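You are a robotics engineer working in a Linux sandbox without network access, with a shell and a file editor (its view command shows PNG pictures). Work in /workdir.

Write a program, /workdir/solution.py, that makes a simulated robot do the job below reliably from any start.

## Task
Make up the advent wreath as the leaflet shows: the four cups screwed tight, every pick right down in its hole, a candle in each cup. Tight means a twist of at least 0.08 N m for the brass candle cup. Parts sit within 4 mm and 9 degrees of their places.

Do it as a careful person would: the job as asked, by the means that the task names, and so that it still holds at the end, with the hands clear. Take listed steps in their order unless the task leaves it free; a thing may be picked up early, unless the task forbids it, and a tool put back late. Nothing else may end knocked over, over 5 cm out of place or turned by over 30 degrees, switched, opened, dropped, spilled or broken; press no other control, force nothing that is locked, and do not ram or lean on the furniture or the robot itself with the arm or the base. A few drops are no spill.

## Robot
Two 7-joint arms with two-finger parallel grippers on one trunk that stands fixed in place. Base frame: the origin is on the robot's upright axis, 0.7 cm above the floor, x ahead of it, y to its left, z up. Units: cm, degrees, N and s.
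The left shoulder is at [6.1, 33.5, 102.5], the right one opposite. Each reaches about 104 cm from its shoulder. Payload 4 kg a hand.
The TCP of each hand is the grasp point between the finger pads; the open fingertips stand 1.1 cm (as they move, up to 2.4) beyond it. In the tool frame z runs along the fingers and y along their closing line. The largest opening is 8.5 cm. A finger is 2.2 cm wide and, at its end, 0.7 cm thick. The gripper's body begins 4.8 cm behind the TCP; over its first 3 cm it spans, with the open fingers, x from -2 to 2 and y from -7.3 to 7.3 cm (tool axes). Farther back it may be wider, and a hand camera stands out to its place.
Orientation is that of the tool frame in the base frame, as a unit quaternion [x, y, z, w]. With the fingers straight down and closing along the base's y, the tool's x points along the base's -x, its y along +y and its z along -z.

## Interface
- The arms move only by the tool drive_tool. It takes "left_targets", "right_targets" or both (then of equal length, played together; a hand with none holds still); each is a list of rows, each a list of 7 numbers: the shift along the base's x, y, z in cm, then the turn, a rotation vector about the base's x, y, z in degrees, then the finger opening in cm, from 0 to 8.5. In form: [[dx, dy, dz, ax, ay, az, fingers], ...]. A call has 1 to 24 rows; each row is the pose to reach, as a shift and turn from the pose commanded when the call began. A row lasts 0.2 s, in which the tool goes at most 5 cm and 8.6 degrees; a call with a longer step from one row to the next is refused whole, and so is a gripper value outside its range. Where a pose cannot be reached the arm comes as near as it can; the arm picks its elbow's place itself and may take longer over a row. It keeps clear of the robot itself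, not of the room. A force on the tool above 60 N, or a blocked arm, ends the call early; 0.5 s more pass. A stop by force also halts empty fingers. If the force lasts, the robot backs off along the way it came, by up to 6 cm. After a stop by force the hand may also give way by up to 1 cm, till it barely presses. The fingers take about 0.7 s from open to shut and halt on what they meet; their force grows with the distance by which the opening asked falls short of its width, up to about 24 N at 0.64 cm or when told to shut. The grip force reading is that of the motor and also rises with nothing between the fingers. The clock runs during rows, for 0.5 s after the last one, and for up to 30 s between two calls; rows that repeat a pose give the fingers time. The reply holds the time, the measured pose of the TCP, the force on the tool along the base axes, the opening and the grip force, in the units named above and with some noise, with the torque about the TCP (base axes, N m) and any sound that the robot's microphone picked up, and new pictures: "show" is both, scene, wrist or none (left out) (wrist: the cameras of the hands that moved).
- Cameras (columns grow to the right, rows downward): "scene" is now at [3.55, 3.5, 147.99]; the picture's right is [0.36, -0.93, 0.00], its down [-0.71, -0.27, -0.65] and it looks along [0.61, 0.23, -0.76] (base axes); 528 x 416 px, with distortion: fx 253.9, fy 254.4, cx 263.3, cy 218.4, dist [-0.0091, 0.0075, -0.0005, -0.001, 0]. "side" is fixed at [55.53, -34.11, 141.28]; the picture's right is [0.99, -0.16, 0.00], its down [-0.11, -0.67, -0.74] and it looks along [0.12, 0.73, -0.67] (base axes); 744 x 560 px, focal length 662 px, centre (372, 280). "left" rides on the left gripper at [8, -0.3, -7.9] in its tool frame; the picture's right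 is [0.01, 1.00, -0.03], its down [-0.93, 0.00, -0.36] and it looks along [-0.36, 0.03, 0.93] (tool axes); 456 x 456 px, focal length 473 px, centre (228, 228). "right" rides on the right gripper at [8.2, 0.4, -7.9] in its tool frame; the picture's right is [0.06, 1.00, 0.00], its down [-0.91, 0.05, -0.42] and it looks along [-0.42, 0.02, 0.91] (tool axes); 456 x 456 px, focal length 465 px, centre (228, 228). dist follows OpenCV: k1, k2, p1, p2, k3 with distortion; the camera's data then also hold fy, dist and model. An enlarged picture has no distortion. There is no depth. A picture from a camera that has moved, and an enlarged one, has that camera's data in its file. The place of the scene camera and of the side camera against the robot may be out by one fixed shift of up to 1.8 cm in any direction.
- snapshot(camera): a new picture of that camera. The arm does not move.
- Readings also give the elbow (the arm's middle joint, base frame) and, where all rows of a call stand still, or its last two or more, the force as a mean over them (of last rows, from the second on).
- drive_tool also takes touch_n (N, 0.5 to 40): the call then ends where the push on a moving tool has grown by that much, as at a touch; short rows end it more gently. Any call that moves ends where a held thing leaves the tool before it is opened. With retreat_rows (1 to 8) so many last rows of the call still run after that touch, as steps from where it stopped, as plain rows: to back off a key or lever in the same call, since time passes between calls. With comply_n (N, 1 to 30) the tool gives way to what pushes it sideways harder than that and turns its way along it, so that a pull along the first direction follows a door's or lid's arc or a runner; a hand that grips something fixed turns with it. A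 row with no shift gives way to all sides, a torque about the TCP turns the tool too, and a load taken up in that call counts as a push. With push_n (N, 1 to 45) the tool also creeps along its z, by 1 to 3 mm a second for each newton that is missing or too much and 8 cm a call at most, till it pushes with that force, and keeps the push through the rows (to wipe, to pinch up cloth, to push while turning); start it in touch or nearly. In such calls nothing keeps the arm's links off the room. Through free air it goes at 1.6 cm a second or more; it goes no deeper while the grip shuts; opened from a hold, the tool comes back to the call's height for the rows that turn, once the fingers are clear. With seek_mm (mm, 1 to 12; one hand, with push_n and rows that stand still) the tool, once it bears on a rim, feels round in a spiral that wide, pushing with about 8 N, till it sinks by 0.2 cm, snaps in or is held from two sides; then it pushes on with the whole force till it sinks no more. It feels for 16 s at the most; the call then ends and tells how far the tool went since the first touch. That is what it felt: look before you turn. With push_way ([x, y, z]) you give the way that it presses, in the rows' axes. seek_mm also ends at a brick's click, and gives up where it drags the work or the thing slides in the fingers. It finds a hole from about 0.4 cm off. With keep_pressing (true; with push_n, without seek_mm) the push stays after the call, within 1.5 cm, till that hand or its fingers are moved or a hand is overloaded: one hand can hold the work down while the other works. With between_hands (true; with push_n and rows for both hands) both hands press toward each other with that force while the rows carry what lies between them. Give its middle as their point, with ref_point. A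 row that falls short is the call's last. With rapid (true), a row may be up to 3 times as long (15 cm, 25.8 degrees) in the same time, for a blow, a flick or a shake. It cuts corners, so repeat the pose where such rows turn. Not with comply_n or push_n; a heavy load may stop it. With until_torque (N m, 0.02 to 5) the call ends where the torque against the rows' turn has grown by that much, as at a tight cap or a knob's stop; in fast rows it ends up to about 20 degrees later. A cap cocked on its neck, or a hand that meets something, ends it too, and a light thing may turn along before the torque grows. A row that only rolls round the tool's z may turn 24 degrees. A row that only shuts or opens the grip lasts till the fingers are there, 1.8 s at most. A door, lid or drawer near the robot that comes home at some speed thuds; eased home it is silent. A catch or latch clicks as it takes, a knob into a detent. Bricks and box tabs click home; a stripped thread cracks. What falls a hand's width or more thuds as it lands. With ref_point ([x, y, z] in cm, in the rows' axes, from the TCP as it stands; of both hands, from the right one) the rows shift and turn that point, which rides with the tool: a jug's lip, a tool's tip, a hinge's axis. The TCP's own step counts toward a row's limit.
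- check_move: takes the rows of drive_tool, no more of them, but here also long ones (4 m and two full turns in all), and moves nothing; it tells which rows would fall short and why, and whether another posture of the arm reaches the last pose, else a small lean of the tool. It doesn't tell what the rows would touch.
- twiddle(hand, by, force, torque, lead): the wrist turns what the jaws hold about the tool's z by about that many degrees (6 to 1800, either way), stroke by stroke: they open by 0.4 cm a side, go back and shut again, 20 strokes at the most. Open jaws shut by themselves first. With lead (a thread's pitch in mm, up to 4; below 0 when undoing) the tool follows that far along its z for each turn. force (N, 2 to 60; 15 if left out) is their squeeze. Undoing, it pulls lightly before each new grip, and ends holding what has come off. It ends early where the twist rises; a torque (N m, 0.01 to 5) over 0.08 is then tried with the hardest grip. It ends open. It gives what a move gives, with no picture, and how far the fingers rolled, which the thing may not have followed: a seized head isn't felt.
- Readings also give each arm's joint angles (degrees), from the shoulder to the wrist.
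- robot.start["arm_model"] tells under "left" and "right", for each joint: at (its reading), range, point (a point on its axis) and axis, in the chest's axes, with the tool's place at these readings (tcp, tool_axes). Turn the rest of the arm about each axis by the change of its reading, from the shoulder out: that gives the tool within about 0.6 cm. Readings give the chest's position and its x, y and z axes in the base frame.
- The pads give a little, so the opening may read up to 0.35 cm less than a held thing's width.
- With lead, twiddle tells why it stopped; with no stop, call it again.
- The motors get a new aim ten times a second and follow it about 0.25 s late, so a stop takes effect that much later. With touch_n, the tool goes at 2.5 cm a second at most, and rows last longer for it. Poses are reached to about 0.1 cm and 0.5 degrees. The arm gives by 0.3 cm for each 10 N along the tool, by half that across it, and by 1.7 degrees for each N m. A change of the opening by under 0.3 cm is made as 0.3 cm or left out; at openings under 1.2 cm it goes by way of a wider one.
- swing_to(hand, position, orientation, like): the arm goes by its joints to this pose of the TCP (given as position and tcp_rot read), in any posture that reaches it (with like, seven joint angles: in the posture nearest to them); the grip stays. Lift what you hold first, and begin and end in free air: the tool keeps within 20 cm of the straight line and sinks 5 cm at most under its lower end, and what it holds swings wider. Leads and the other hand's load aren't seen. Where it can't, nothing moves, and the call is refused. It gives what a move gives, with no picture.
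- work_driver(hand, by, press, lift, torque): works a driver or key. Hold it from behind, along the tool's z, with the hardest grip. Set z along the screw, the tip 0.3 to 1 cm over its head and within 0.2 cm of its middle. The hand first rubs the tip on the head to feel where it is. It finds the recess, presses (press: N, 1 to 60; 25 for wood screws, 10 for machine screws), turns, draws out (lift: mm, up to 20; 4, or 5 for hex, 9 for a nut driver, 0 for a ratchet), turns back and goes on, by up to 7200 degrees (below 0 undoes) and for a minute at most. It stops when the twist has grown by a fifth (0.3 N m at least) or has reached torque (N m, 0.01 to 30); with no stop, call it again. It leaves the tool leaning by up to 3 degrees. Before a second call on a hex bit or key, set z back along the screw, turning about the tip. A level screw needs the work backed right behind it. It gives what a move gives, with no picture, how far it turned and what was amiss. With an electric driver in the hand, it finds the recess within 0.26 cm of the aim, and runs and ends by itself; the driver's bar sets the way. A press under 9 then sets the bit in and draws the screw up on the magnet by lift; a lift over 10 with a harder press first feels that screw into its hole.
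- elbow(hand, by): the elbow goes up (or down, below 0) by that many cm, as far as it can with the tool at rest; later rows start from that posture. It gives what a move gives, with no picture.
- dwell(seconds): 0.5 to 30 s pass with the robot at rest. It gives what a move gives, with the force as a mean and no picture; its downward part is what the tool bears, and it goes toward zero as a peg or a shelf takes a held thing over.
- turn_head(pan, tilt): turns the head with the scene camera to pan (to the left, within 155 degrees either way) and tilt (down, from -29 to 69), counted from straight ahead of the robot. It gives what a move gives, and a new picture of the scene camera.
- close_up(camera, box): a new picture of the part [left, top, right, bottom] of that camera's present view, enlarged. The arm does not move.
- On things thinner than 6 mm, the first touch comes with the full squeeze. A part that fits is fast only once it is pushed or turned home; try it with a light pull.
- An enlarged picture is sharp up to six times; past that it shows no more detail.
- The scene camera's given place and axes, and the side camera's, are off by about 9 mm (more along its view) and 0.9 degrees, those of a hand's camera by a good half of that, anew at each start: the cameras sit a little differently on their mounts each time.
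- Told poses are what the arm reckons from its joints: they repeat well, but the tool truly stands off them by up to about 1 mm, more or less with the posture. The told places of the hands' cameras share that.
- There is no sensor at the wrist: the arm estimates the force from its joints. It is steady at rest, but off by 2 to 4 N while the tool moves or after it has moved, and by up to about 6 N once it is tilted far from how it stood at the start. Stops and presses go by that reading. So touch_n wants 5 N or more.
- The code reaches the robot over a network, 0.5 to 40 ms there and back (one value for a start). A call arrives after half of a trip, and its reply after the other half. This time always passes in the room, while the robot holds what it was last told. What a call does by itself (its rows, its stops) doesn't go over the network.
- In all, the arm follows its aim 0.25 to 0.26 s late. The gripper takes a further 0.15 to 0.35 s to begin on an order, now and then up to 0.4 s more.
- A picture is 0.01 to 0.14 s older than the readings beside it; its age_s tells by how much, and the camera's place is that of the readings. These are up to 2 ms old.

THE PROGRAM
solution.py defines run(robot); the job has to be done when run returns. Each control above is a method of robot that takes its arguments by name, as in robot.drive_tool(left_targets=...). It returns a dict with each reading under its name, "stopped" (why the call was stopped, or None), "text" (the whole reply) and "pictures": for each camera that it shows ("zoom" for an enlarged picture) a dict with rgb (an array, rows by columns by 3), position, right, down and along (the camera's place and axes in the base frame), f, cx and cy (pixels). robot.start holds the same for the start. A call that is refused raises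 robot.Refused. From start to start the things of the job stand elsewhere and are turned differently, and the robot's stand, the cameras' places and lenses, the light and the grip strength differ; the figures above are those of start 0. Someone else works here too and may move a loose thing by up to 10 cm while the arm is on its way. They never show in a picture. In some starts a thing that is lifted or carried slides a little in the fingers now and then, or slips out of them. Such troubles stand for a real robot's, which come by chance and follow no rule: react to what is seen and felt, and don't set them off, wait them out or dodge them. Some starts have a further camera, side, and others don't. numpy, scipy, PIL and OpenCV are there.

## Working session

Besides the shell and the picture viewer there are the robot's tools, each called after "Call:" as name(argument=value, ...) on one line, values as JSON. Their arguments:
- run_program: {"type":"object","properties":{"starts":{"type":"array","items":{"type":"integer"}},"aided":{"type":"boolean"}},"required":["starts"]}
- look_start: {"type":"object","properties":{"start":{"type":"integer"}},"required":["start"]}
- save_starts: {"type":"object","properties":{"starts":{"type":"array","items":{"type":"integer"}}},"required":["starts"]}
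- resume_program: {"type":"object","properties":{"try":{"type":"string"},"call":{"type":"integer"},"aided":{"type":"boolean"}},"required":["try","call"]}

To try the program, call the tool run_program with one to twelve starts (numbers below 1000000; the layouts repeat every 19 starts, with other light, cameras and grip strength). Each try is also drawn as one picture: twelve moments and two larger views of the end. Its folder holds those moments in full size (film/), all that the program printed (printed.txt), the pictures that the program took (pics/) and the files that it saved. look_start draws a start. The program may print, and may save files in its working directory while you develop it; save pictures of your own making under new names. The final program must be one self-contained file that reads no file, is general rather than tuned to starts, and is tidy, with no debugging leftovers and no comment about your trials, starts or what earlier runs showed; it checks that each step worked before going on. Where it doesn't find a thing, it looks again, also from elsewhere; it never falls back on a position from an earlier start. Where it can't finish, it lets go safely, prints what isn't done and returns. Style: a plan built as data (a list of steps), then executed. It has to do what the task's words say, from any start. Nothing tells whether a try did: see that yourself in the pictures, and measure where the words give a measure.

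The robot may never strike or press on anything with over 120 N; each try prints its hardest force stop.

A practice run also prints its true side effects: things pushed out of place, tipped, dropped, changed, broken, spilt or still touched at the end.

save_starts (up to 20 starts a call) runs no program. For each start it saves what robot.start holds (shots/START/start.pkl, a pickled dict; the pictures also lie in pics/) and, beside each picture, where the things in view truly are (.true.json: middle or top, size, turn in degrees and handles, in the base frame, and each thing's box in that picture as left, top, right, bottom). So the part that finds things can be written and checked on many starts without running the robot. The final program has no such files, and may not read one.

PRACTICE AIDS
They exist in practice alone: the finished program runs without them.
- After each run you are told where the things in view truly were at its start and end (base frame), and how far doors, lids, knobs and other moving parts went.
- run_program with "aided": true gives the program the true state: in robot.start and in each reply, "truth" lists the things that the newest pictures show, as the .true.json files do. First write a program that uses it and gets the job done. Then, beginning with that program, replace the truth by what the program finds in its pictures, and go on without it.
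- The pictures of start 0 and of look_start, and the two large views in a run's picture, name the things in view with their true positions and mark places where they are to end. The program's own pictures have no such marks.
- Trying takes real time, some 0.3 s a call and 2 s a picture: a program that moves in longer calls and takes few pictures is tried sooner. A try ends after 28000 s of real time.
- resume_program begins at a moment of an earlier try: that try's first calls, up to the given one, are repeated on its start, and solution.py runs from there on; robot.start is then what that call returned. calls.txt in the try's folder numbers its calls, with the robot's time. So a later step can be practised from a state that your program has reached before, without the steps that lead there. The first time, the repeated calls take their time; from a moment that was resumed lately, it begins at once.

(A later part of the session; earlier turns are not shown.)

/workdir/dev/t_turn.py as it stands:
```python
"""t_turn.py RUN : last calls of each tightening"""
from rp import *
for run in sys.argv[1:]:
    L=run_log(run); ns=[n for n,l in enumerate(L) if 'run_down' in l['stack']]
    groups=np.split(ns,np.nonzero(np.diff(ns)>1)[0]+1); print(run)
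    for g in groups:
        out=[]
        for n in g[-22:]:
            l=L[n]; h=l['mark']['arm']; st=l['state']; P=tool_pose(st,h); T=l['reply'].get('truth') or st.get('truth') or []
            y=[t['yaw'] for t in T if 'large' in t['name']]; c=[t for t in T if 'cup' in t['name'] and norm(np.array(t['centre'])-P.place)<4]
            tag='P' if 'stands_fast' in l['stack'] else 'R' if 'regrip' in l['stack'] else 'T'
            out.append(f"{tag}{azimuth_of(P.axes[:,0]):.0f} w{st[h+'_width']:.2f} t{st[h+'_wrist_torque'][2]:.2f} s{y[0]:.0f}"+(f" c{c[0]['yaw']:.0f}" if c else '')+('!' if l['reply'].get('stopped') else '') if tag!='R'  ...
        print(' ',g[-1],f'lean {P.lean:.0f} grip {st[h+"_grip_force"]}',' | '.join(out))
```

```bash
cd /workdir; cat /tmp/insp_all.txt | tail -40; cat build.sh; cd dev; python3 t_turn.py 029_start121 | tail -40; tail -40 ../runs/029_start121/notes.txt
```

```text
cup up {'ok': 299, 'unknown': 126, 'wrong': 9, 'absent': 4} cpu 1.0 err 0.197
cup lying {'ok': 48, 'absent': 2, 'wrong': 1} cpu 1.0 err 0.169
boxwood up {'ok': 274} cpu 1.1 err 0.204
boxwood lying {'ok': 122, 'wrong': 9} cpu 1.0 err 0.220
candle up {'ok': 226} cpu 0.6 err 0.118
candle lying {'ok': 15, 'wrong': 2} cpu 0.6 err 0.147
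014_start17:289 cup wrong 0.7 179 t0; 018_start48:444 cup wrong 0.5 177 t0; 018_start54:156 cup wrong 0.8 176 t0; 020_start75:822 boxwood wrong 0.5 55 t55; 020_start75:986 boxwood wrong 0.5 55 t55; 020_start75:1361 boxwood wrong 0.4 55 t55; 020_start75:1525 boxwood wrong 0.5 55 t55; 020_start75:1807 boxwood wrong 0.4 55 t55; 020_start76:889 boxwood wrong 0.3 27 t127; 020_start76:978 boxwood wrong 0.4 27 t127; 020_start76:1223 boxwood wrong 0.4 28 t127; 020_start90:784 candle wrong 0.4 78 t47; 022_start75:114 cup wrong 0.7 179 t0; 022_start75:149 cup wrong 0.6 178 t0; 022_start75:158 cup wrong 3.9 35 t35; 022_start76:1587 boxwood wrong 0.6 2 t180; 023_start76:726 candle wrong 0.7 10 t90; 024_start75:325 cup wrong 0.7 177 t0; 024_start93:319 cup wrong 3.4 6 t6; 024_start93:377 cup wrong 0.6 173 t0; 027_start104:279 cup wrong 0.6 176 t0
#!/bin/bash
# usage: build.sh [extra files]
cd /workdir; for f in src/*.py "$@"; do cat $f; echo; done | sed -e :a -e '/^\n*$/{$d;N;ba' -e '}' > solution.py; python3 -m py_compile solution.py && wc -l solution.py
029_start121
  169 lean 30 grip 42.9 R | R | P10 w2.57 t0.07 s24 c108 | P5 w2.57 t0.02 s24 c102 | P0 w2.57 t0.13 s24 c97 | P-5 w2.57 t0.04 s23 c93 | P-10 w2.57 t0.15 s24 c88 | P-14 w2.57 t0.20 s23 c84 | P-19 w2.57 t0.14 s23 c81 | P-25 w2.48 t0.09 s23 c80 | P-29 w2.48 t0.39 s23 c78 | T-45 w2.51 t0.24 s11 c67! | R | R | R | P11 w2.59 t0.03 s11 c66 | P6 w2.57 t0.07 s11 c66 | P1 w2.51 t0.18 s11 c66 | P-4 w2.48 t0.48 s11 c66 | P-9 w2.48 t0.44 s9 c64 | P-14 w2.48 t0.40 s5 c61 | P-19 w2.51 t0.54 s2 c57
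  257 lean 25 grip 43.0 T-68 w2.57 t0.20 s2 c-162 | R | R | R | P27 w2.59 t0.14 s2 c-167 | P22 w2.59 t0.03 s2 c-172 | P17 w2.59 t0.07 s2 c-177 | P12 w2.59 t0.11 s2 c178 | P7 w2.59 t0.11 s2 c173 | P2 w2.59 t-0.01 s2 c168 | P-3 w2.59 t0.06 s2 c163 | P-8 w2.59 t0.02 s2 c158 | P-13 w2.59 t0.19 s2 c153 | T-68 w2.57 t0.22 s2 c99 | R | R | R | P27 w2.51 t0.10 s2 c96 | P23 w2.48 t0.22 s2 c91 | P18 w2.48 t0.55 s2 c90 | P13 w2.48 t0.49 s-1 c87 | P8 w2.51 t0.54 s-5 c84
  338 lean 10 grip 42.9 R | R | R | P37 w2.57 t0.00 s-5 | P32 w2.57 t0.12 s-5 | P27 w2.57 t0.11 s-5 | P22 w2.57 t0.13 s-5 | P17 w2.57 t0.02 s-5 | P12 w2.57 t0.25 s-5 | P7 w2.57 t0.19 s-5 | P2 w2.57 t0.22 s-5 | P-3 w2.57 t0.08 s-5 | T-18 w2.57 t0.00 s-5! | P-22 w2.57 t0.18 s-5 | P-27 w2.57 t0.25 s-5 | P-32 w2.59 t0.30 s-5 | P-37 w2.59 t0.32 s-5 | P-42 w2.57 t0.45 s-5 | P-48 w2.51 t0.05 s-5 | P-52 w2.48 t0.64 s-5 | P-57 w2.48 t0.61 s-7 | P-62 w2.51 t0.43 s-9
  408 lean 0 grip 43.1 R | R | R | T-71 w2.51 t0.09 s-9 c-75 | T-150 w2.51 t0.24 s-9 c-153 | R | R | R | R | P105 w2.57 t0.07 s-9 c-159 | P100 w2.57 t0.14 s-9 c-164 | P95 w2.57 t0.04 s-9 c-168 | P90 w2.57 t0.15 s-9 c-173 | P85 w2.57 t0.18 s-9 c-179 | P80 w2.57 t0.25 s-9 c176 | P75 w2.57 t0.13 s-9 c172 | P70 w2.57 t0.02 s-9 c166 | P65 w2.57 t0.25 s-9 c162 | T-33 w2.48 t0.08 s-10 c77! | P-37 w2.48 t0.52 s-10 c73 | P-42 w2.51 t0.53 s-12 c72 | P-47 w2.57 t0.66 s-12 c72
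 628 1316.2 relocate (  [74.49 -2.41 77.71] 2) -> True slice [72.89  5.24 77.71] 10.7 0.930 calls 0 cpu 0.5
 630 1318.4 slippage (  boxwood[74.23 -2.37 79.7 ]) -> 0.00  calls 0 cpu 0.0
 639 1342.1 insert ( the boxwood at -90 degrees ) -> True off [ 0.05 -0.02  0.22] f [-0.3 -4.   0.3] calls 11 cpu 0.1
 643 1347.9 relocate (  [72.89  5.24 77.71] 15) -> True slice [72.94  5.25 77.71] 10.9 0.930 calls 0 cpu 0.4
 643 1347.9 place ( the boxwood at -90 degrees) -> None  calls 28 cpu 5.5
 647 1354.6 inspect ( boxwood[ 81.23 -21.36  73.36]) -> boxwood[ 81.13 -21.28  73.5 ]  calls 4 cpu 2.4
 654 1367.2 slippage (  boxwood[ 81.17 -21.27  77.01]) -> 0.00  calls 0 cpu 0.0
 654 1367.2 take ( boxwood[ 81.13 -21.28  73.5 ] T(5.8 right [ 80.44 -21.41  78.04]l35@11c11 [64.6   3.54 80.39]l35@20c20)) -> None right w 1.01 calls 7 cpu 0.2
 656 1370.1 slippage (  boxwood[58.02  1.12 74.6 ]) -> 0.00  calls 0 cpu 0.0
 656 1370.1 relocate (  [65.27  3.78 77.71] 2) -> True slice [73.04  5.31 77.71] 10.9 0.930 calls 0 cpu 0.4
 658 1372.3 slippage (  boxwood[65.4  3.8 79.7]) -> 0.00  calls 0 cpu 0.0
 667 1396.3 insert ( the boxwood at 180 degrees ) -> True off [-0.04 -0.05 -0.1 ] f [ 0.3 -2.4  1.2] calls 11 cpu 0.1
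 671 1401.1 relocate (  [73.04  5.31 77.71] 15) -> True slice [73.    5.27 77.71] 10.9 0.930 calls 0 cpu 0.4
 671 1401.1 place ( the boxwood at 180 degrees) -> None  calls 28 cpu 5.2
 676 1410.8 inspect ( candle[55.94 29.97 73.36]) -> candle[56.04 29.83 73.59]  calls 4 cpu 1.4
 683 1421.3 take ( candle[56.04 29.83 73.59] T(2.7 left [55.58 29.89 81.27]l25@-7c-7 [78.44  1.5  86.5 ]l25@-25c-25)) -> None left w 1.00 calls 7 cpu 0.2
 685 1424.8 relocate (  [78.86  1.31 77.71] 2) -> True slice [72.93  5.26 77.71] 10.7 0.930 calls 0 cpu 0.3
 704 1474.3 insert ( the candle at -45 degrees ) -> True off [ 0.03 -0.02 -0.05] f [ 1.3 -0.7  3.6] calls 19 cpu 0.1
 708 1478.6 relocate (  [72.93  5.26 77.71] 15) -> True slice [72.97  5.24 77.71] 10.7 0.930 calls 0 cpu 0.4
 708 1478.6 place ( the candle at -45 degrees) -> None  calls 37 cpu 4.0
 712 1485.1 inspect ( candle[62.45 29.1  73.36]) -> candle[62.5  28.96 73.72]  calls 4 cpu 1.6
 719 1495.3 take ( candle[62.5  28.96 73.72] T(1.4 left [62.22 29.   81.47]l15@-7c-7 [76.68 11.16 86.57]l15@-16c-16)) -> None left w 1.00 calls 7 cpu 0.1
 721 1497.6 relocate (  [76.95 11.08 77.71] 2) -> True slice [73.06  5.17 77.71] 10.6 0.930 calls 0 cpu 0.3
 740 1546.8 insert ( the candle at 45 degrees ) -> True off [ 0.03 -0.08  0.11] f [ 1.2 -0.5  2.4] calls 19 cpu 0.1
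 744 1551.2 relocate (  [73.06  5.17 77.71] 15) -> True slice [72.98  5.23 77.71] 10.7 0.930 calls 0 cpu 0.4
 744 1551.2 place ( the candle at 45 degrees) -> None  calls 36 cpu 3.5
 748 1557.1 inspect ( candle[68.97 28.23 73.36]) -> candle[68.91 28.14 73.7 ]  calls 4 cpu 1.7
 755 1567.8 take ( candle[68.91 28.14 73.7 ] T(0.9 left [68.63 28.18 81.45]l15@-7c-7 [68.74 -0.48 86.57]l15@-25c-25)) -> None left w 1.02 calls 7 cpu 0.1
 757 1571.3 relocate (  [68.99 -0.6  77.71] 2) -> True slice [72.99  5.22 77.71] 10.1 0.930 calls 0 cpu 0.3
 776 1619.8 insert ( the candle at -135 degrees ) -> True off [-0.01 -0.01  0.08] f [-0.3 -0.1  2.8] calls 19 cpu 0.1
 780 1624.0 relocate (  [72.99  5.22 77.71] 15) -> True slice [72.96  5.26 77.71] 10.6 0.930 calls 0 cpu 0.4
 780 1624.0 place ( the candle at -135 degrees) -> None  calls 36 cpu 3.5
 784 1630.0 inspect ( candle[75.48 27.33 73.36]) -> candle[75.34 27.32 73.8 ]  calls 4 cpu 1.7
 791 1640.3 take ( candle[75.34 27.32 73.8 ] T(0.4 left [75.15 27.34 81.57]l10@-7c-7 [66.96  9.33 86.59]l10@-25c-25)) -> None left w 0.98 calls 7 cpu 0.1
 793 1642.5 relocate (  [67.13  9.25 77.71] 2) -> True slice [73.13  5.39 77.71] 11.6 0.930 calls 0 cpu 0.5
 810 1687.7 insert ( the candle at 135 degrees ) -> True off [-0.01 -0.07  0.19] f [ 0.5 -1.6  2.4] calls 17 cpu 0.1
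 814 1692.1 relocate (  [73.13  5.39 77.71] 15) -> True slice [73.01  5.26 77.71] 10.7 0.930 calls 0 cpu 0.4
 814 1692.1 place ( the candle at 135 degrees) -> None  calls 34 cpu 3.4
 816 1694.0 relocate (  [73.01  5.26 77.71] 15) -> True slice [72.99  5.27 77.71] 10.7 0.930 calls 0 cpu 0.4
 817 1698.1 PRINT The wreath is made up.
```

```bash
cd /workdir; grep -n -E "straighten|nudge|relocate|PRINT" runs/029_start121/notes.txt | awk 'NR<=60' | cut -c1-170; cat dev/x_drift.py; grep -n "def straighten_slice" -A75 src/e_job.py
```

```text
11:  56  114.7 relocate (  [78.94 -0.13 77.71] 2) -> True slice [72.29  2.43 77.71] 24.1 0.930 calls 0 cpu 0.0
14:  89  182.4 relocate (  [72.29  2.43 77.71] 15) -> True slice [72.27  2.43 77.71] 24.0 0.930 calls 0 cpu 0.0
16:  91  183.9 relocate (  [72.27  2.43 77.71] 15) -> True slice [72.32  2.42 77.71] 24.0 0.930 calls 0 cpu 0.2
19: 173  393.6 relocate (  [72.32  2.42 77.71] 15) -> True slice [73.32  4.63 77.71] 2.1 0.930 calls 0 cpu 0.2
25: 186  413.0 relocate (  [78.13  9.81 77.71] 2) -> True slice [73.38  4.58 77.71] 2.0 0.930 calls 0 cpu 0.2
28: 201  440.4 relocate (  [73.38  4.58 77.71] 15) -> True slice [73.35  4.62 77.71] 2.0 0.930 calls 0 cpu 0.2
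30: 203  441.9 relocate (  [73.35  4.62 77.71] 15) -> True slice [73.37  4.69 77.71] 2.1 0.930 calls 0 cpu 0.2
33: 261  593.0 relocate (  [73.37  4.69 77.71] 15) -> True slice [72.92  5.12 77.71] -4.3 0.930 calls 0 cpu 0.2
39: 274  612.3 relocate (  [67.56  0.51 77.71] 2) -> True slice [72.94  5.19 77.71] -4.3 0.930 calls 0 cpu 0.2
42: 289  640.6 relocate (  [72.94  5.19 77.71] 15) -> True slice [72.88  5.2  77.71] -4.4 0.930 calls 0 cpu 0.3
44: 291  642.3 relocate (  [72.88  5.2  77.71] 15) -> True slice [72.92  5.22 77.71] -4.4 0.930 calls 0 cpu 0.3
47: 342  759.6 relocate (  [72.92  5.22 77.71] 15) -> True slice [73.12  5.09 77.71] -8.6 0.930 calls 0 cpu 0.3
53: 355  777.8 relocate (  [68.93 10.79 77.71] 2) -> True slice [73.18  5.04 77.71] -8.7 0.930 calls 0 cpu 0.3
56: 370  805.6 relocate (  [73.18  5.04 77.71] 15) -> True slice [73.17  5.11 77.71] -8.6 0.930 calls 0 cpu 0.3
58: 372  807.2 relocate (  [73.17  5.11 77.71] 15) -> True slice [73.13  5.12 77.71] -8.6 0.930 calls 0 cpu 0.3
61: 412  899.8 relocate (  [73.13  5.12 77.71] 15) -> True slice [72.97  5.09 77.71] -11.3 0.930 calls 0 cpu 0.3
64: 420  916.6 relocate (  [72.97  5.09 77.71] 15) -> True slice [72.69  5.79 77.71] -5.4 0.930 calls 0 cpu 0.3
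66: 428  933.1 relocate (  [72.69  5.79 77.71] 15) -> True slice [73.03  5.14 77.71] 0.3 0.930 calls 0 cpu 0.3
68: 436  949.2 relocate (  [73.03  5.14 77.71] 15) -> True slice [72.49  4.84 77.71] 5.4 0.930 calls 0 cpu 0.3
70: 444  964.6 relocate (  [72.49  4.84 77.71] 15) -> True slice [72.98  5.26 77.71] 10.6 0.930 calls 0 cpu 0.3
71: 444  964.6 straighten_slice () -> None slice [72.98  5.26 77.71] 10.6 0.930 calls 32 cpu 2.9
76: 457  984.8 relocate (  [75.82  5.79 77.71] 2) -> True slice [72.99  5.05 77.71] 10.7 0.930 calls 0 cpu 0.2
79: 472 1015.6 relocate (  [72.99  5.05 77.71] 15) -> True slice [72.98  5.25 77.71] 10.7 0.930 calls 0 cpu 0.3
85: 485 1036.0 relocate (  [70.15  4.71 77.71] 2) -> True slice [72.97  5.22 77.71] 10.6 0.930 calls 0 cpu 0.3
88: 500 1068.7 relocate (  [72.97  5.22 77.71] 15) -> True slice [73.01  5.24 77.71] 10.7 0.930 calls 0 cpu 0.3
94: 513 1093.3 relocate (  [73.54  2.41 77.71] 2) -> True slice [72.98  5.25 77.71] 10.5 0.930 calls 0 cpu 0.2
97: 528 1126.0 relocate (  [72.98  5.25 77.71] 15) -> True slice [73.01  5.26 77.71] 10.6 0.930 calls 0 cpu 0.3
103: 541 1147.5 relocate (  [72.48  8.09 77.71] 2) -> True slice [73.05  5.2  77.71] 11.0 0.930 calls 0 cpu 0.2
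106: 556 1179.9 relocate (  [73.05  5.2  77.71] 15) -> True slice [73.01  5.24 77.71] 10.7 0.930 calls 0 cpu 0.3
112: 569 1202.5 relocate (  [80.69  6.69 77.71] 2) -> True slice [73.03  5.21 77.71] 10.3 0.930 calls 0 cpu 0.2
115: 584 1232.4 relocate (  [73.03  5.21 77.71] 15) -> True slice [73.01  5.21 77.71] 10.7 0.930 calls 0 cpu 0.3
121: 598 1258.8 relocate (  [71.56 12.88 77.71] 2) -> True slice [72.98  5.21 77.71] 10.4 0.930 calls 0 cpu 0.4
124: 615 1293.3 relocate (  [72.98  5.21 77.71] 15) -> True slice [73.03  5.27 77.71] 10.7 0.930 calls 0 cpu 0.4
130: 628 1316.2 relocate (  [74.49 -2.41 77.71] 2) -> True slice [72.89  5.24 77.71] 10.7 0.930 calls 0 cpu 0.5
133: 643 1347.9 relocate (  [72.89  5.24 77.71] 15) -> True slice [72.94  5.25 77.71] 10.9 0.930 calls 0 cpu 0.4
139: 656 1370.1 relocate (  [65.27  3.78 77.71] 2) -> True slice [73.04  5.31 77.71] 10.9 0.930 calls 0 cpu 0.4
142: 671 1401.1 relocate (  [73.04  5.31 77.71] 15) -> True slice [73.    5.27 77.71] 10.9 0.930 calls 0 cpu 0.4
146: 685 1424.8 relocate (  [78.86  1.31 77.71] 2) -> True slice [72.93  5.26 77.71] 10.7 0.930 calls 0 cpu 0.3
148: 708 1478.6 relocate (  [72.93  5.26 77.71] 15) -> True slice [72.97  5.24 77.71] 10.7 0.930 calls 0 cpu 0.4
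152: 721 1497.6 relocate (  [76.95 11.08 77.71] 2) -> True slice [73.06  5.17 77.71] 10.6 0.930 calls 0 cpu 0.3
154: 744 1551.2 relocate (  [73.06  5.17 77.71] 15) -> True slice [72.98  5.23 77.71] 10.7 0.930 calls 0 cpu 0.4
158: 757 1571.3 relocate (  [68.99 -0.6  77.71] 2) -> True slice [72.99  5.22 77.71] 10.1 0.930 calls 0 cpu 0.3
160: 780 1624.0 relocate (  [72.99  5.22 77.71] 15) -> True slice [72.96  5.26 77.71] 10.6 0.930 calls 0 cpu 0.4
164: 793 1642.5 relocate (  [67.13  9.25 77.71] 2) -> True slice [73.13  5.39 77.71] 11.6 0.930 calls 0 cpu 0.5
166: 814 1692.1 relocate (  [73.13  5.39 77.71] 15) -> True slice [73.01  5.26 77.71] 10.7 0.930 calls 0 cpu 0.4
168: 816 1694.0 relocate (  [73.01  5.26 77.71] 15) -> True slice [72.99  5.27 77.71] 10.7 0.930 calls 0 cpu 0.4
169: 817 1698.1 PRINT The wreath is made up.
MOST_DRIFT = -12
_trace(Job,'straighten_slice',lambda j:_sl(j.bench))
426:    def straighten_slice(self):
427-        """Nudges the slice back if it has turned along with its cups; a grip might loosen them."""
428-        for seat in CUPS[1:] + CUPS[:1]:
429-            wood = self.bench.slice
430-            if self.first_yaw - wood.yaw < MOST_DRIFT:
431-                break
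432-            cup = wood.seated(replace(seat, height=THREAD_LENGTH))
433-            strokes = plan_strokes(self.bench, self.arms, cup)
434-            onward = heading(wood.yaw + seat.angle + 90)
435-            pose = max(strokes.arc(strokes.sweep), key=lambda pose: abs(pose.axes[:, 1] @ onward))
436-            way = pose.axes[:, 1] * np.sign(pose.axes[:, 1] @ onward)
437-            self.use(strokes.arm)
438-            self.straddle(cup, pose, cup.width)
439-            self.arm.move(pose.shifted(2.6 * way), pose.shifted(1.9 * way), step=0.3)
440-            self.arm.let_go()
441-            self.look_at_slice()
442-
443-    def make_sure(self, seats):
444-        """Places anew each of these parts that a fresh look does not show in its seat."""
445-        bench, view = self.bench, self.look_at_slice()
446-        for seat in [seat for seat in seats if seat in bench.filled]:
447-            if not (bench.shows_filled(view, seat) or self.looks_right(seat)):
448-                bench.filled.remove(seat)
449-                bench.add(bench.slice.seated(seat))
450-        for seat in seats:
451-            if seat not in bench.filled:
452-                self.place(seat)
453-
454-    def check_wreath(self):
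455-        self.make_sure(PICKS + CANDLES)
456-
457-
458-def run(robot):
459-    job, steps = Job(robot), list(PLAN)
460-    while steps and job.carry_out(*steps[0]):
461-        steps.pop(0)
462-    job.finish()
463-    for step in steps:
464-        print("Not done:", *step)
465-    if not steps:
466-        print("The wreath is made up.")
```

```bash
cd /workdir; cat src/e_job.py
```

```text
# ---------------------------------------------------------------- the job
TRIES = 10              # for each step of the plan
MOST_TOUCHES = 50       # in feeling for a seat
LIGHT_TOUCH = 0.33      # aiming so far below a surface presses too little to swing a held pick
MOST_DRIFT = 18         # of the slice's turn, before it is nudged back
# Where to look for parts: (distance from the slice's middle, angle from the leaflet's side).
LOOKOUTS = [(24, 70), (24, 122), (18, 180), (22, -125), (22, -70)]
FURTHER_LOOKOUTS = [(0, 0), (14, -45), (34, -90), (32, -140), (28, 180), (16, -155), (16, 150),
                    (36, 140), (38, 105), (38, 70), (16, 95), (14, 45)]


@dataclass(frozen=True)
class Hold:
    """How things were when the fingers had just closed on a part."""
    pose: Pose
    load: Part
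    view: View


class Job:
    def __init__(self, robot):
        readings = dict(robot.start)
        self.arms = [Arm(robot, name, readings) for name in ("left", "right")]
        self.arm = self.arms[0]     # the one at work; the other waits at home
        self.has_side_camera = "side" in robot.start["pictures"]
        self.bench = None
        self.first_yaw = None       # how the slice lay before anything was done to it
        self.hold = None
        self.turned = 0.0           # how far the cup that was taken last has been screwed on
        self.snags = []             # where parts were when they were gone for

    def carry_out(self, action, *arguments):
        """Does one step of the plan, trying anew after a setback; tells whether it is done."""
        for attempt in range(TRIES):
            try:
                if attempt:
                    self.recover()
                getattr(self, action)(*arguments)
                return True
            except Setback as setback:
                print(f"{action}: {setback}")
        return False

    def recover(self):
        """Empties the hand, then looks anew at where it was and at the slice."""
        if self.bench:
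            spot = np.r_[self.arm.pose.place[:2], self.bench.slice.centre[2]]
            self.empty_hand()
            self.go_home()
            if all(arm.wood_colour is not None for arm in self.arms):
                self.bench.note(self.look_at_slice())
                self.look_round([spot], lambda: True)

    def finish(self):
        if self.bench:
            for action in (self.empty_hand, self.put_down_here, self.go_home):
                try:
                    action()
                except Setback as setback:
                    print(f"{action.__name__}: {setback}")

    # ---- getting about
    @property
    def working_arm_first(self):
        return sorted(self.arms, key=lambda arm: arm is not self.arm)

    def nearest_arm(self, spot):
        return min(self.arms, key=lambda arm: norm(spot - arm.shoulder) - 6 * (arm is self.arm))

    def travel(self, goal, ignore=None):
        """Goes up, across and down to the pose, no higher than it takes to clear everything."""
        arm, bench, options = self.arm, self.bench.without(ignore) if ignore else self.bench, []
        for extra in np.arange(0, 21, 1.5):
            height = max(arm.pose.place[2], goal.place[2]) + extra
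            start, end = [arm.raised(pose, height - pose.place[2]) for pose in (arm.pose, goal)]
            way = np.array([pose.apply(arm.bulk()) for pose in arm.line(start, end, 1.5)])
            room = bench.clearance(way).min()
            options.append((min(room, 1.4) - 0.02 * extra, start, end))
            if room > 1.4:
                break
        arm.move(*max(options, key=lambda option: option[0])[1:], goal)

    def is_wound_up(self):
        """Whether the arm's joints have strayed far from the plain elbow-up posture."""
        return abs(self.arm.reading("joint angles") - self.arm.posture(self.arm.pose)).max() > 45

    def go_home(self):
        if norm(self.arm.pose.place - self.arm.home.place) > 1:
            try:
                self.travel(self.arm.home)
            except Setback:
                if self.bench.clearance(self.arm.pose.apply(self.arm.bulk())) < 6:
                    raise
                self.arm.swing_home()
        if self.is_wound_up():
            self.arm.swing_home()

    def use(self, arm):
        if arm is not self.arm or self.is_wound_up():
            self.go_home()
        self.arm = arm

    # ---- looking
    def look_at(self, target, distance, other=None):
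        """A picture of the target from above, by the working hand if it can get there."""
        for further, arm in product((0, 5, 10), self.working_arm_first):
            pose = plan_view(self.bench, arm, target, distance + further, other)
            if pose:
                if arm is not self.arm:
                    self.use(arm)
                arm.opening = MAX_OPENING
                self.travel(pose)
                return arm.look()
        raise Setback("neither hand can look there")

    def look_at_slice(self, radius=0.0, angle=0.0):
        """A picture of the slice round that point of it; its place is brought up to date."""
        for distance, aside in [(34, 0), (42, 0), *product([42], circle(9, 3))]:
            view = self.look_at(self.bench.slice.at(radius, angle) + aside, distance)
            if self.bench.relocate(view, self.bench.slice.centre, 15):
                return view
        raise Setback("the slice is out of sight")

    def look_round(self, spots, wanted):
        """Looks for parts at one spot after another, for as long as that is wanted."""
        for spot in spots:
            if not wanted():
                break
            if plan_view(self.bench, self.nearest_arm(spot), spot, 38):
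                self.use(self.nearest_arm(spot))
                self.bench.note(self.look_at(spot, 38))

    def hunt(self, kinds, lookouts):
        spots = [self.bench.slice.at(*lookout) for lookout in lookouts]
        self.look_round(spots, lambda: any(map(self.bench.lacks, kinds)))

    def inspect(self, part):
        """The part as two close pictures show it; each new try looks from another distance."""
        wood, distance = self.bench.slice, 20 + 4 * (self.snags_at(part) % 3)
        self.snags.append(part.middle)
        first = self.look_at(part.middle, distance)
        views = [first, self.bench.past_slice(self.look_at(part.middle, distance, first), part)]
        self.bench.note(first)
        self.bench.forget(part)
        levels = wood.table_height + wood.scale * np.linspace(0, 1.5 * SLICE_THICKNESS, 10)
        for pixel in sorted(blobs(first, part), key=lambda pixel: norm(pixel - first.centre))[:2]:
            found = recognise(views, part, pixel, levels)
            if found and all(norm(found.middle - other.middle) > 2 for other in self.bench.seated):
                self.bench.add(found)
                if norm(found.middle - part.middle) < 7:
                    return found
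        raise Setback(f"the {part.kind} is no longer where it was")

    # ---- the steps that find things
    def wide_views(self):
        """Pictures of the whole table from one camera and direction after another."""
        yield "scene", self.arm.call("snapshot", camera="scene")
        if self.has_side_camera:
            yield "side", self.arm.call("snapshot", camera="side")
        for pan in (0, 30, -30):
            yield "scene", self.arm.call("turn_head", pan=pan, tilt=48)
        for arm, inward in product(self.arms, (20, 50)):
            arm.move(Pose(arm.home.place + [6, 0, 14], tool_axes(-arm.side * inward, 60)))
            try:
                yield arm.name, arm.call("snapshot", camera=arm.name)
            finally:
                arm.move(arm.home)

    def find_slice(self):
        for arm in self.arms:
            arm.swing_home()
        with closing(self.wide_views()) as replies:
            for camera, reply in replies:
                view = View.of(reply["pictures"][camera])
                for near in view.on_level(warm_patches(view), WORK_HEIGHT):
                    if view.pixels_per_cm(near) < 1:
                        continue
                    zoom = self.arm.call("close_up", camera=camera, box=view.box_round(near, 15))
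                    wood = spot_slice(View.of(zoom["pictures"]["zoom"]), near)
                    if wood:
                        self.bench = Bench(wood)
                        return
        raise Setback("no camera shows the slice")

    def gauge_slice(self, hand):
        """Measures the slice, the leaflet and the hand's own camera by looks from all sides."""
        self.use(next(arm for arm in self.arms if arm.name == hand))
        arm, bench, sightings = self.arm, self.bench, []
        for aside, tilt, roll, distance in ((0, 24, 0, 42), (0, 24, 70, 30), (0, 24, -70, 30),
                                            (0, 50, 0, 26), (40, 30, 0, 23), (-40, 30, 0, 23)):
            azimuth = arm.bearing(bench.slice.centre) + aside
            target = bench.slice.centre + 3 * bool(roll) * heading(azimuth + roll)
            pose = arm.viewpoint(target, distance, tool_axes(azimuth, tilt, roll))
            self.travel(arm.leaned_into_reach(pose, target))
            picture = arm.picture()
            holes = sight_holes(picture, bench.slice)
            if holes:
                sightings.append((picture, *holes))
            elif not sightings:
                self.go_home()
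                self.find_slice()
                raise Setback("the slice was not under the hand")
            bench.slice, correction, misfit = adjust(sightings, bench.slice)
            views = [replace(view, pose=view.pose @ correction) for view, _, _ in sightings]
            colour = wood_colour(views, bench.slice)
            views = [replace(view, wood=colour) for view in views]
            bench.leaflet = find_leaflet(views, bench.slice) or bench.leaflet
        if len(sightings) < 4 or misfit > 5:
            raise Setback("the pictures of the slice do not agree")
        arm.correction, arm.wood_colour = correction, colour

    def survey(self):
        """Finds the loose parts, their racks and the leaflet's ends."""
        bench, wood = self.bench, self.bench.slice
        back = azimuth_of(bench.leaflet.axes[:, 0] if bench.leaflet else wood.centre)
        self.first_yaw = back + wrap(wood.yaw - back, 90.0)
        bench.slice = replace(wood, yaw=self.first_yaw)
        views = [self.look_at(wood.centre, 38)]
        for distance, angle in LOOKOUTS[::-1]:
            spot = wood.centre + distance * heading(back + angle)
            self.use(self.nearest_arm(spot))
            views.append(self.look_at(spot, 38))
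        bench.leaflet = find_leaflet(views, wood) or bench.leaflet
        for view in views:
            bench.note(view)
        self.hunt(SHAPES, FURTHER_LOOKOUTS)

    # ---- handling one part
    def straddle(self, part, pose, width):
        """Brings the open fingers down round the part."""
        arm = self.arm
        arm.opening = width + part.leeway
        self.travel(pose.shifted(4.5 * pose.way_out), part)
        view = self.bench.past_slice(arm.look(), part)
        if part.upright and in_sight(view, part, 0.25):
            now = fitted(part, [view], SLIDE)
            if norm(now.middle - part.middle) > 0.7 or not is_there([view], now):
                raise Setback(f"the {part.kind} has been moved")
        if arm.feel(pose, 0.5) and norm(arm.pose.place - pose.place) > 0.5:
            raise Setback(f"the fingers met something on their way to the {part.kind}")

    def grip(self, part, pose, width):
        self.straddle(part, pose, width)
        self.arm.fingers(0)
        if not 0.75 * part.width < self.arm.width < 1.2 * width:
            raise Setback(f"the fingers did not close on the {part.kind}")

    def take(self, part, transfer):
        arm = self.arm
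        self.grip(part, transfer.take, transfer.width)
        arm.load = part.moved(arm.pose.inverse())
        arm.load.foot[1] = part.moved(transfer.take.inverse()).foot[1]
        self.hold, self.turned = Hold(arm.pose, arm.load, arm.look()), 0.0
        self.bench.forget(part)
        arm.move(arm.pose.shifted(3.5 * UP), step=0.7)
        self.check_hold()

    def check_hold(self):
        """Sees how the part sits in the fingers now, and returns the picture."""
        arm, load, view = self.arm, self.hold.load, self.arm.look()
        slid = 0 if load.unseen_slide else slippage(self.hold.view, view, load.moved(arm.pose))
        arm.load = load.shifted(-slid * UP @ arm.pose.axes)
        if slid > 0.65:
            raise Setback(f"the {arm.load.kind} has slid in the fingers")
        return view

    def over(self, place, axes):
        """The tool's pose with these axes that has the held part's foot at that place."""
        return Pose(place - axes @ self.arm.load.foot, axes)

    def put_down(self, *poses):
        """Sets the held part down at the first of these poses of the tool that it goes down to."""
        arm = self.arm
        for pose in poses:
            self.travel(pose.shifted(3 * UP))
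            arm.feel(pose.shifted(-0.5 * UP), 0.15)
            if (arm.pose.place - pose.place)[2] < 1:
                break
        self.bench.add(arm.held)
        arm.let_go()

    def put_down_here(self):
        arm = self.arm
        if arm.load:
            drop = arm.held.lowest - self.bench.slice.table_height
            arm.feel(arm.pose.shifted(-drop * UP), 0.3)
            arm.let_go()

    def empty_hand(self):
        """Puts a held part back where it was taken, or else on a spare spot."""
        arm = self.arm
        if arm.load:
            was = self.hold.load.moved(self.hold.pose)
            back, *spares = [self.over(part.foot, self.hold.pose.axes)
                             for part in (was, *map(was.put_on, self.bench.free_spots()))]
            arm.move(arm.raised(arm.pose, 3), step=1)
            self.put_down(back, *[pose for pose in spares if np.isfinite(arm.strain(pose))])
        elif arm.opening < MAX_OPENING:
            arm.let_go()

    def sight_seat(self, seat, pose):
        """Measures the seat anew from close by, with the hand that holds its part."""
        bench = self.bench
        place = bench.slice.at(seat.radius, seat.angle)
        marks = np.array([mark for _, mark in bench.marks()])
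        mark = marks[np.argmin(norm(marks - place) + 0.1 * norm(marks - bench.slice.centre))]
        lookout = plan_sighting(bench, self.arm, pose, mark + max(0, 2 * seat.height) * UP)
        if lookout:
            self.travel(lookout)
            if not bench.relocate(self.check_hold(), place, 2):
                raise Setback("the slice has been moved")

    def probe(self, pose, hover, lowest):
        """Lowers the tool gently between these heights over the pose; tells where it stops."""
        arm = self.arm
        start = pose.shifted(hover * UP)
        arm.move(arm.pose.shifted(max(0, (start.place - arm.pose.place)[2]) * UP), start)
        arm.feel(pose.shifted(lowest * UP), 0.05, force=5)
        return (arm.held.foot - pose.apply(arm.load.foot))[2]

    def sound(self, pose, height, lowest):
        """Probes downward in short strides, and tells the height at which it stops twice."""
        stopped = False
        while height > lowest:
            stride = LIGHT_TOUCH if stopped else 0.8
            was, height = height, self.probe(pose, height + 0.25, height - stride)
            if stopped and abs(height - was) < 0.1:
                return height
            stopped = height > was - stride + 0.1
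        raise Setback(f"the {self.arm.load.kind} meets nothing")

    def insert(self, seat, axes):
        """Feels for the seat with the held part and pushes it in; tells whether it is surely home.

        The first touch is made off centre, to learn the height of the seat's rim."""
        arm, goal = self.arm, self.bench.slice.seated(seat)
        depth = goal.scale * seat.depth
        hover = depth + 1.2 + goal.unseen_slide
        self.travel(self.over(goal.foot + (hover + 0.8) * UP, axes))
        self.check_hold()
        home = self.over(goal.foot, axes)
        rims = 2 * [self.sound(home.shifted(0.55 * axes[:, 1]), hover, depth - 1.2)]
        search = Search(np.cross(UP, axes[:, 1]), norm(goal.middle - goal.foot))
        for touches in range(MOST_TOUCHES):
            aim, rim = home.shifted(search.likeliest()), median_high(rims[-5:])
            rims.append(self.probe(aim, max(rims[-5:]) + 0.3, rim - LIGHT_TOUCH))
            offset = arm.held.foot - goal.foot
            if rims[-1] < rim - 0.12:
                arm.feel(aim.shifted((rim - depth - 0.9) * UP), 0.13, force=9)
                sunk = rim - (arm.held.foot - goal.foot)[2]
                if sunk > seat.catch:
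                    return touches < 12 and abs(sunk - goal.scale * seat.push) < 0.13
            search.missed(offset)
        raise Setback(f"{seat} does not go in")

    def release_into(self, seat, surely_home):
        part = self.bench.slice.seated(seat)
        self.bench.add(part)
        self.arm.let_go()
        if not surely_home:
            raise Setback(f"{seat} may not be right down")
        if not self.looks_right(seat):
            raise Setback(f"{seat} does not look right")
        self.bench.forget(part)

    def snags_at(self, part):
        return sum(norm(part.middle - snag) < 2 for snag in self.snags)

    def next_part(self, seat):
        """The part to take next: one that is in the way on the slice, else the handiest."""
        def rank(part):
            astray = self.bench.slice.is_under(part.middle)
            return self.snags_at(part) // 2, not astray, not part.upright, norm(part.foot[:2])

        self.hunt([seat.kind], LOOKOUTS + FURTHER_LOOKOUTS)
        parts = [part for part in self.bench.loose if part.kind == seat.kind]
        if not parts:
            raise Setback(f"no {seat.kind} is to be found")
        return min(parts, key=rank)

    # ---- the steps that build the wreath
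    def place(self, seat):
        bench = self.bench
        for _ in range(4):
            part, goal = self.next_part(seat), bench.slice.seated(seat)
            rough = plan_transfer(bench.without(part), self.arms, part, goal)
            self.use(rough.arm if rough else self.arm)
            part = self.inspect(part)
            if bench.holds(seat, part):
                bench.forget(part)
                break
            transfer = plan_handling(bench, self.working_arm_first, part, goal)
            if not transfer:
                raise Setback(f"there is no way to grip the {seat.kind}")
            if transfer.arm is not self.arm:
                self.use(transfer.arm)
            self.take(part, transfer)
            if transfer.goal is goal:
                self.sight_seat(seat, transfer.give)
                self.release_into(seat, self.insert(seat, transfer.give.axes))
                break
            self.put_down(self.over(transfer.goal.foot, transfer.give.axes))
        else:
            raise Setback(f"the {seat.kind} does not stay as it is put down")
        bench.filled.append(seat)

    def looks_right(self, seat):
        """Whether a look from above, or else one from aside, shows the part in its seat."""
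        return any(self.bench.shows_filled(self.look_at_slice(seat.radius * out, seat.angle), seat)
                   for out in (0.5, 1.0))

    def tighten(self, seat):
        self.make_sure([seat])
        cup = self.bench.slice.seated(replace(seat, height=THREAD_LENGTH))
        strokes = replace(plan_strokes(self.bench, self.arms, cup), turned=self.turned)
        self.use(strokes.arm)
        self.grip(cup, strokes.pose(0), cup.width)
        try:
            strokes.run_down()
        finally:
            self.turned = min(strokes.turned, LEAST_TURNING)
        self.arm.let_go()
        if not self.looks_right(seat):
            raise Setback(f"{seat} has come off its stud")

    def straighten_slice(self):
        """Nudges the slice back if it has turned along with its cups; a grip might loosen them."""
        for seat in CUPS[1:] + CUPS[:1]:
            wood = self.bench.slice
            if self.first_yaw - wood.yaw < MOST_DRIFT:
                break
            cup = wood.seated(replace(seat, height=THREAD_LENGTH))
            strokes = plan_strokes(self.bench, self.arms, cup)
            onward = heading(wood.yaw + seat.angle + 90)
            pose = max(strokes.arc(strokes.sweep), key=lambda pose: abs(pose.axes[:, 1] @ onward))
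            way = pose.axes[:, 1] * np.sign(pose.axes[:, 1] @ onward)
            self.use(strokes.arm)
            self.straddle(cup, pose, cup.width)
            self.arm.move(pose.shifted(2.6 * way), pose.shifted(1.9 * way), step=0.3)
            self.arm.let_go()
            self.look_at_slice()

    def make_sure(self, seats):
        """Places anew each of these parts that a fresh look does not show in its seat."""
        bench, view = self.bench, self.look_at_slice()
        for seat in [seat for seat in seats if seat in bench.filled]:
            if not (bench.shows_filled(view, seat) or self.looks_right(seat)):
                bench.filled.remove(seat)
                bench.add(bench.slice.seated(seat))
        for seat in seats:
            if seat not in bench.filled:
                self.place(seat)

    def check_wreath(self):
        self.make_sure(PICKS + CANDLES)


def run(robot):
    job, steps = Job(robot), list(PLAN)
    while steps and job.carry_out(*steps[0]):
        steps.pop(0)
    job.finish()
    for step in steps:
        print("Not done:", *step)
    if not steps:
        print("The wreath is made up.")
```

```bash
cd /workdir/dev; cat t_turn.py; cat rp.py | head -60; ls ../runs | tail -8
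```

```text
"""t_turn.py RUN : last calls of each tightening"""
from rp import *
for run in sys.argv[1:]:
    L=run_log(run); ns=[n for n,l in enumerate(L) if 'run_down' in l['stack']]
    groups=np.split(ns,np.nonzero(np.diff(ns)>1)[0]+1); print(run)
    for g in groups:
        out=[]
        for n in g[-22:]:
            l=L[n]; h=l['mark']['arm']; st=l['state']; P=tool_pose(st,h); T=l['reply'].get('truth') or st.get('truth') or []
            y=[t['yaw'] for t in T if 'large' in t['name']]; c=[t for t in T if 'cup' in t['name'] and norm(np.array(t['centre'])-P.place)<4]
            tag='P' if 'stands_fast' in l['stack'] else 'R' if 'regrip' in l['stack'] else 'T'
            out.append(f"{tag}{azimuth_of(P.axes[:,0]):.0f} w{st[h+'_width']:.2f} t{st[h+'_wrist_torque'][2]:.2f} s{y[0]:.0f}"+(f" c{c[0]['yaw']:.0f}" if c else '')+('!' if l['reply'].get('stopped') else '') if tag!='R' else 'R')
        print(' ',g[-1],f'lean {P.lean:.0f} grip {st[h+"_grip_force"]}',' | '.join(out))
"""replay helpers for runs made with dev/wrap.py"""
import sys; sys.path.insert(0,'/workdir/dev')
from data import *
import os; SRC=os.environ.get('SRC','/workdir/src')
for f in sorted(glob.glob(SRC+'/*.py')): exec(compile(open(f).read(),f,'exec'))
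LEN=dict(cup=3.2,ball=5.5,cone=6.1,boxwood=5.4,candle=11.)
NAMES={'brass candle cup':'cup','silver ball pick':'ball','frosted cone pick':'cone','boxwood pick':'boxwood','tall red candle':'candle'}
def run_log(name): return load(glob.glob('/workdir/runs/'+name)[0])
def tool_pose(st,h): return Pose(np.array(st[h+'_position']),Rotation.from_quat(st[h+'_tcp_rot']).as_matrix())
def bench_at(L,n):
    m=L[n]['mark']; b=Bench(Slice(*m['slice'])); b.loose=[Part(*p) for p in m['loose']]
    b.filled=[s for k in m['filled'] for s in CUPS+PICKS+CANDLES if (s.kind,s.angle)==k]
    b.leaflet=m['leaflet'] and Pose(*m['leaflet']); return b
def view_at(L,n):
    l=L[n]; m=l['mark']; st=l['state']; h=list(l['reply']['pictures'])[0]; v=View.of(pic(l)); P=tool_pose(st,h)
    clouds=[*finger_points(min(8.5,st[h+'_width']))]+([Part(*m['load']).skin()] if m['load'] else [])
    return replace(v,pose=v.pose@Pose(*m['corr']),wood=m['wood'],blockers=tuple(P.apply(c) for c in clouds))
def arms_at(L,n):
    st=dict(L[n]['state']); st['pictures']={c:pic(L[0],c) for c in ('left','right')}; arms=[]
    for h in ('left','right'):
        s0=dict(L[0]['state']); s0['pictures']=st['pictures']; a=Arm(None,h,s0); a.readings=st; a.aim=a.pose
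        ms=[l['mark'] for l in L[:n+1] if l['mark'].get('arm')==h]
        if ms: m=ms[-1]; a.correction=Pose(*m['corr']); a.wood_colour=m['wood']; a.load=m['load'] and Part(*m['load'])
        a.opening=0 if a.load else 8.5; arms.append(a)
    return arms
def truth_at(L,n):
    return [(NAMES.get(t['name'],t['name']),np.array(t['centre']),t['tilt'],t['yaw']) for t in L[n]['reply'].get('truth') or L[n]['state'].get('truth') or []]
def draw(v,parts=(),pts=(),pts2=(),k=1.5,img=None):
    img=v.rgb if img is None else img
    if img.ndim==2: img=np.uint8(255*np.dstack([np.clip(img,0,1)]*3))
    im=cv2.resize(img,None,fx=k,fy=k,interpolation=cv2.INTER_CUBIC); P=lambda p:tuple(np.int32(np.clip((v.project(p)+.5)*k,-9999,9999)).tolist())
    cs,_=cv2.findContours(np.uint8(cv2.resize(v.clear,None,fx=k,fy=k)>.5),cv2.RETR_LIST,cv2.CHAIN_APPROX_NONE); cv2.drawContours(im,cs,-1,(255,128,0),1)
    for p in parts:
        for m,q,_ in outline(v,p):
            for x in q: cv2.circle(im,P(x),1,(0,255,255),-1)
    for p in pts: cv2.drawMarker(im,P(p),(0,255,0),cv2.MARKER_CROSS,12,1)
    for p in pts2: cv2.circle(im,P(p),8,(255,0,255),1)
    return im
def full_bench_at(L,n):
    """bench with the rack map rebuilt from the pictures that were noted"""
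    first=next(k for k,l in enumerate(L) if l['mark']); b=Bench(Slice(*L[first]['mark']['slice']))
    for k in range(n):
        l=L[k]; st=l['stack']
        if l['name']=='snapshot' and ('survey' in st or 'recover' in st or 'look_round' in st or ('inspect' in st and 'inspect' not in L[k-2]['stack'])):
            j=next(j for j in range(k+1,len(L)) if 'survey' not in L[j]['stack']); m=bench_at(L,j); b.slice=m.slice; v=view_at(L,k)
            b.note_racks(v,v.clear*(1-v.mask(p.skin() for p in m.loose+m.seated)))
    m=bench_at(L,n); b.slice,b.loose,b.filled,b.leaflet=m.slice,m.loose,m.filled,m.leaflet
    return b
028_start126
028_start127
029_start117
029_start121
029_start123
029_start125
029_start127
029_start88
```

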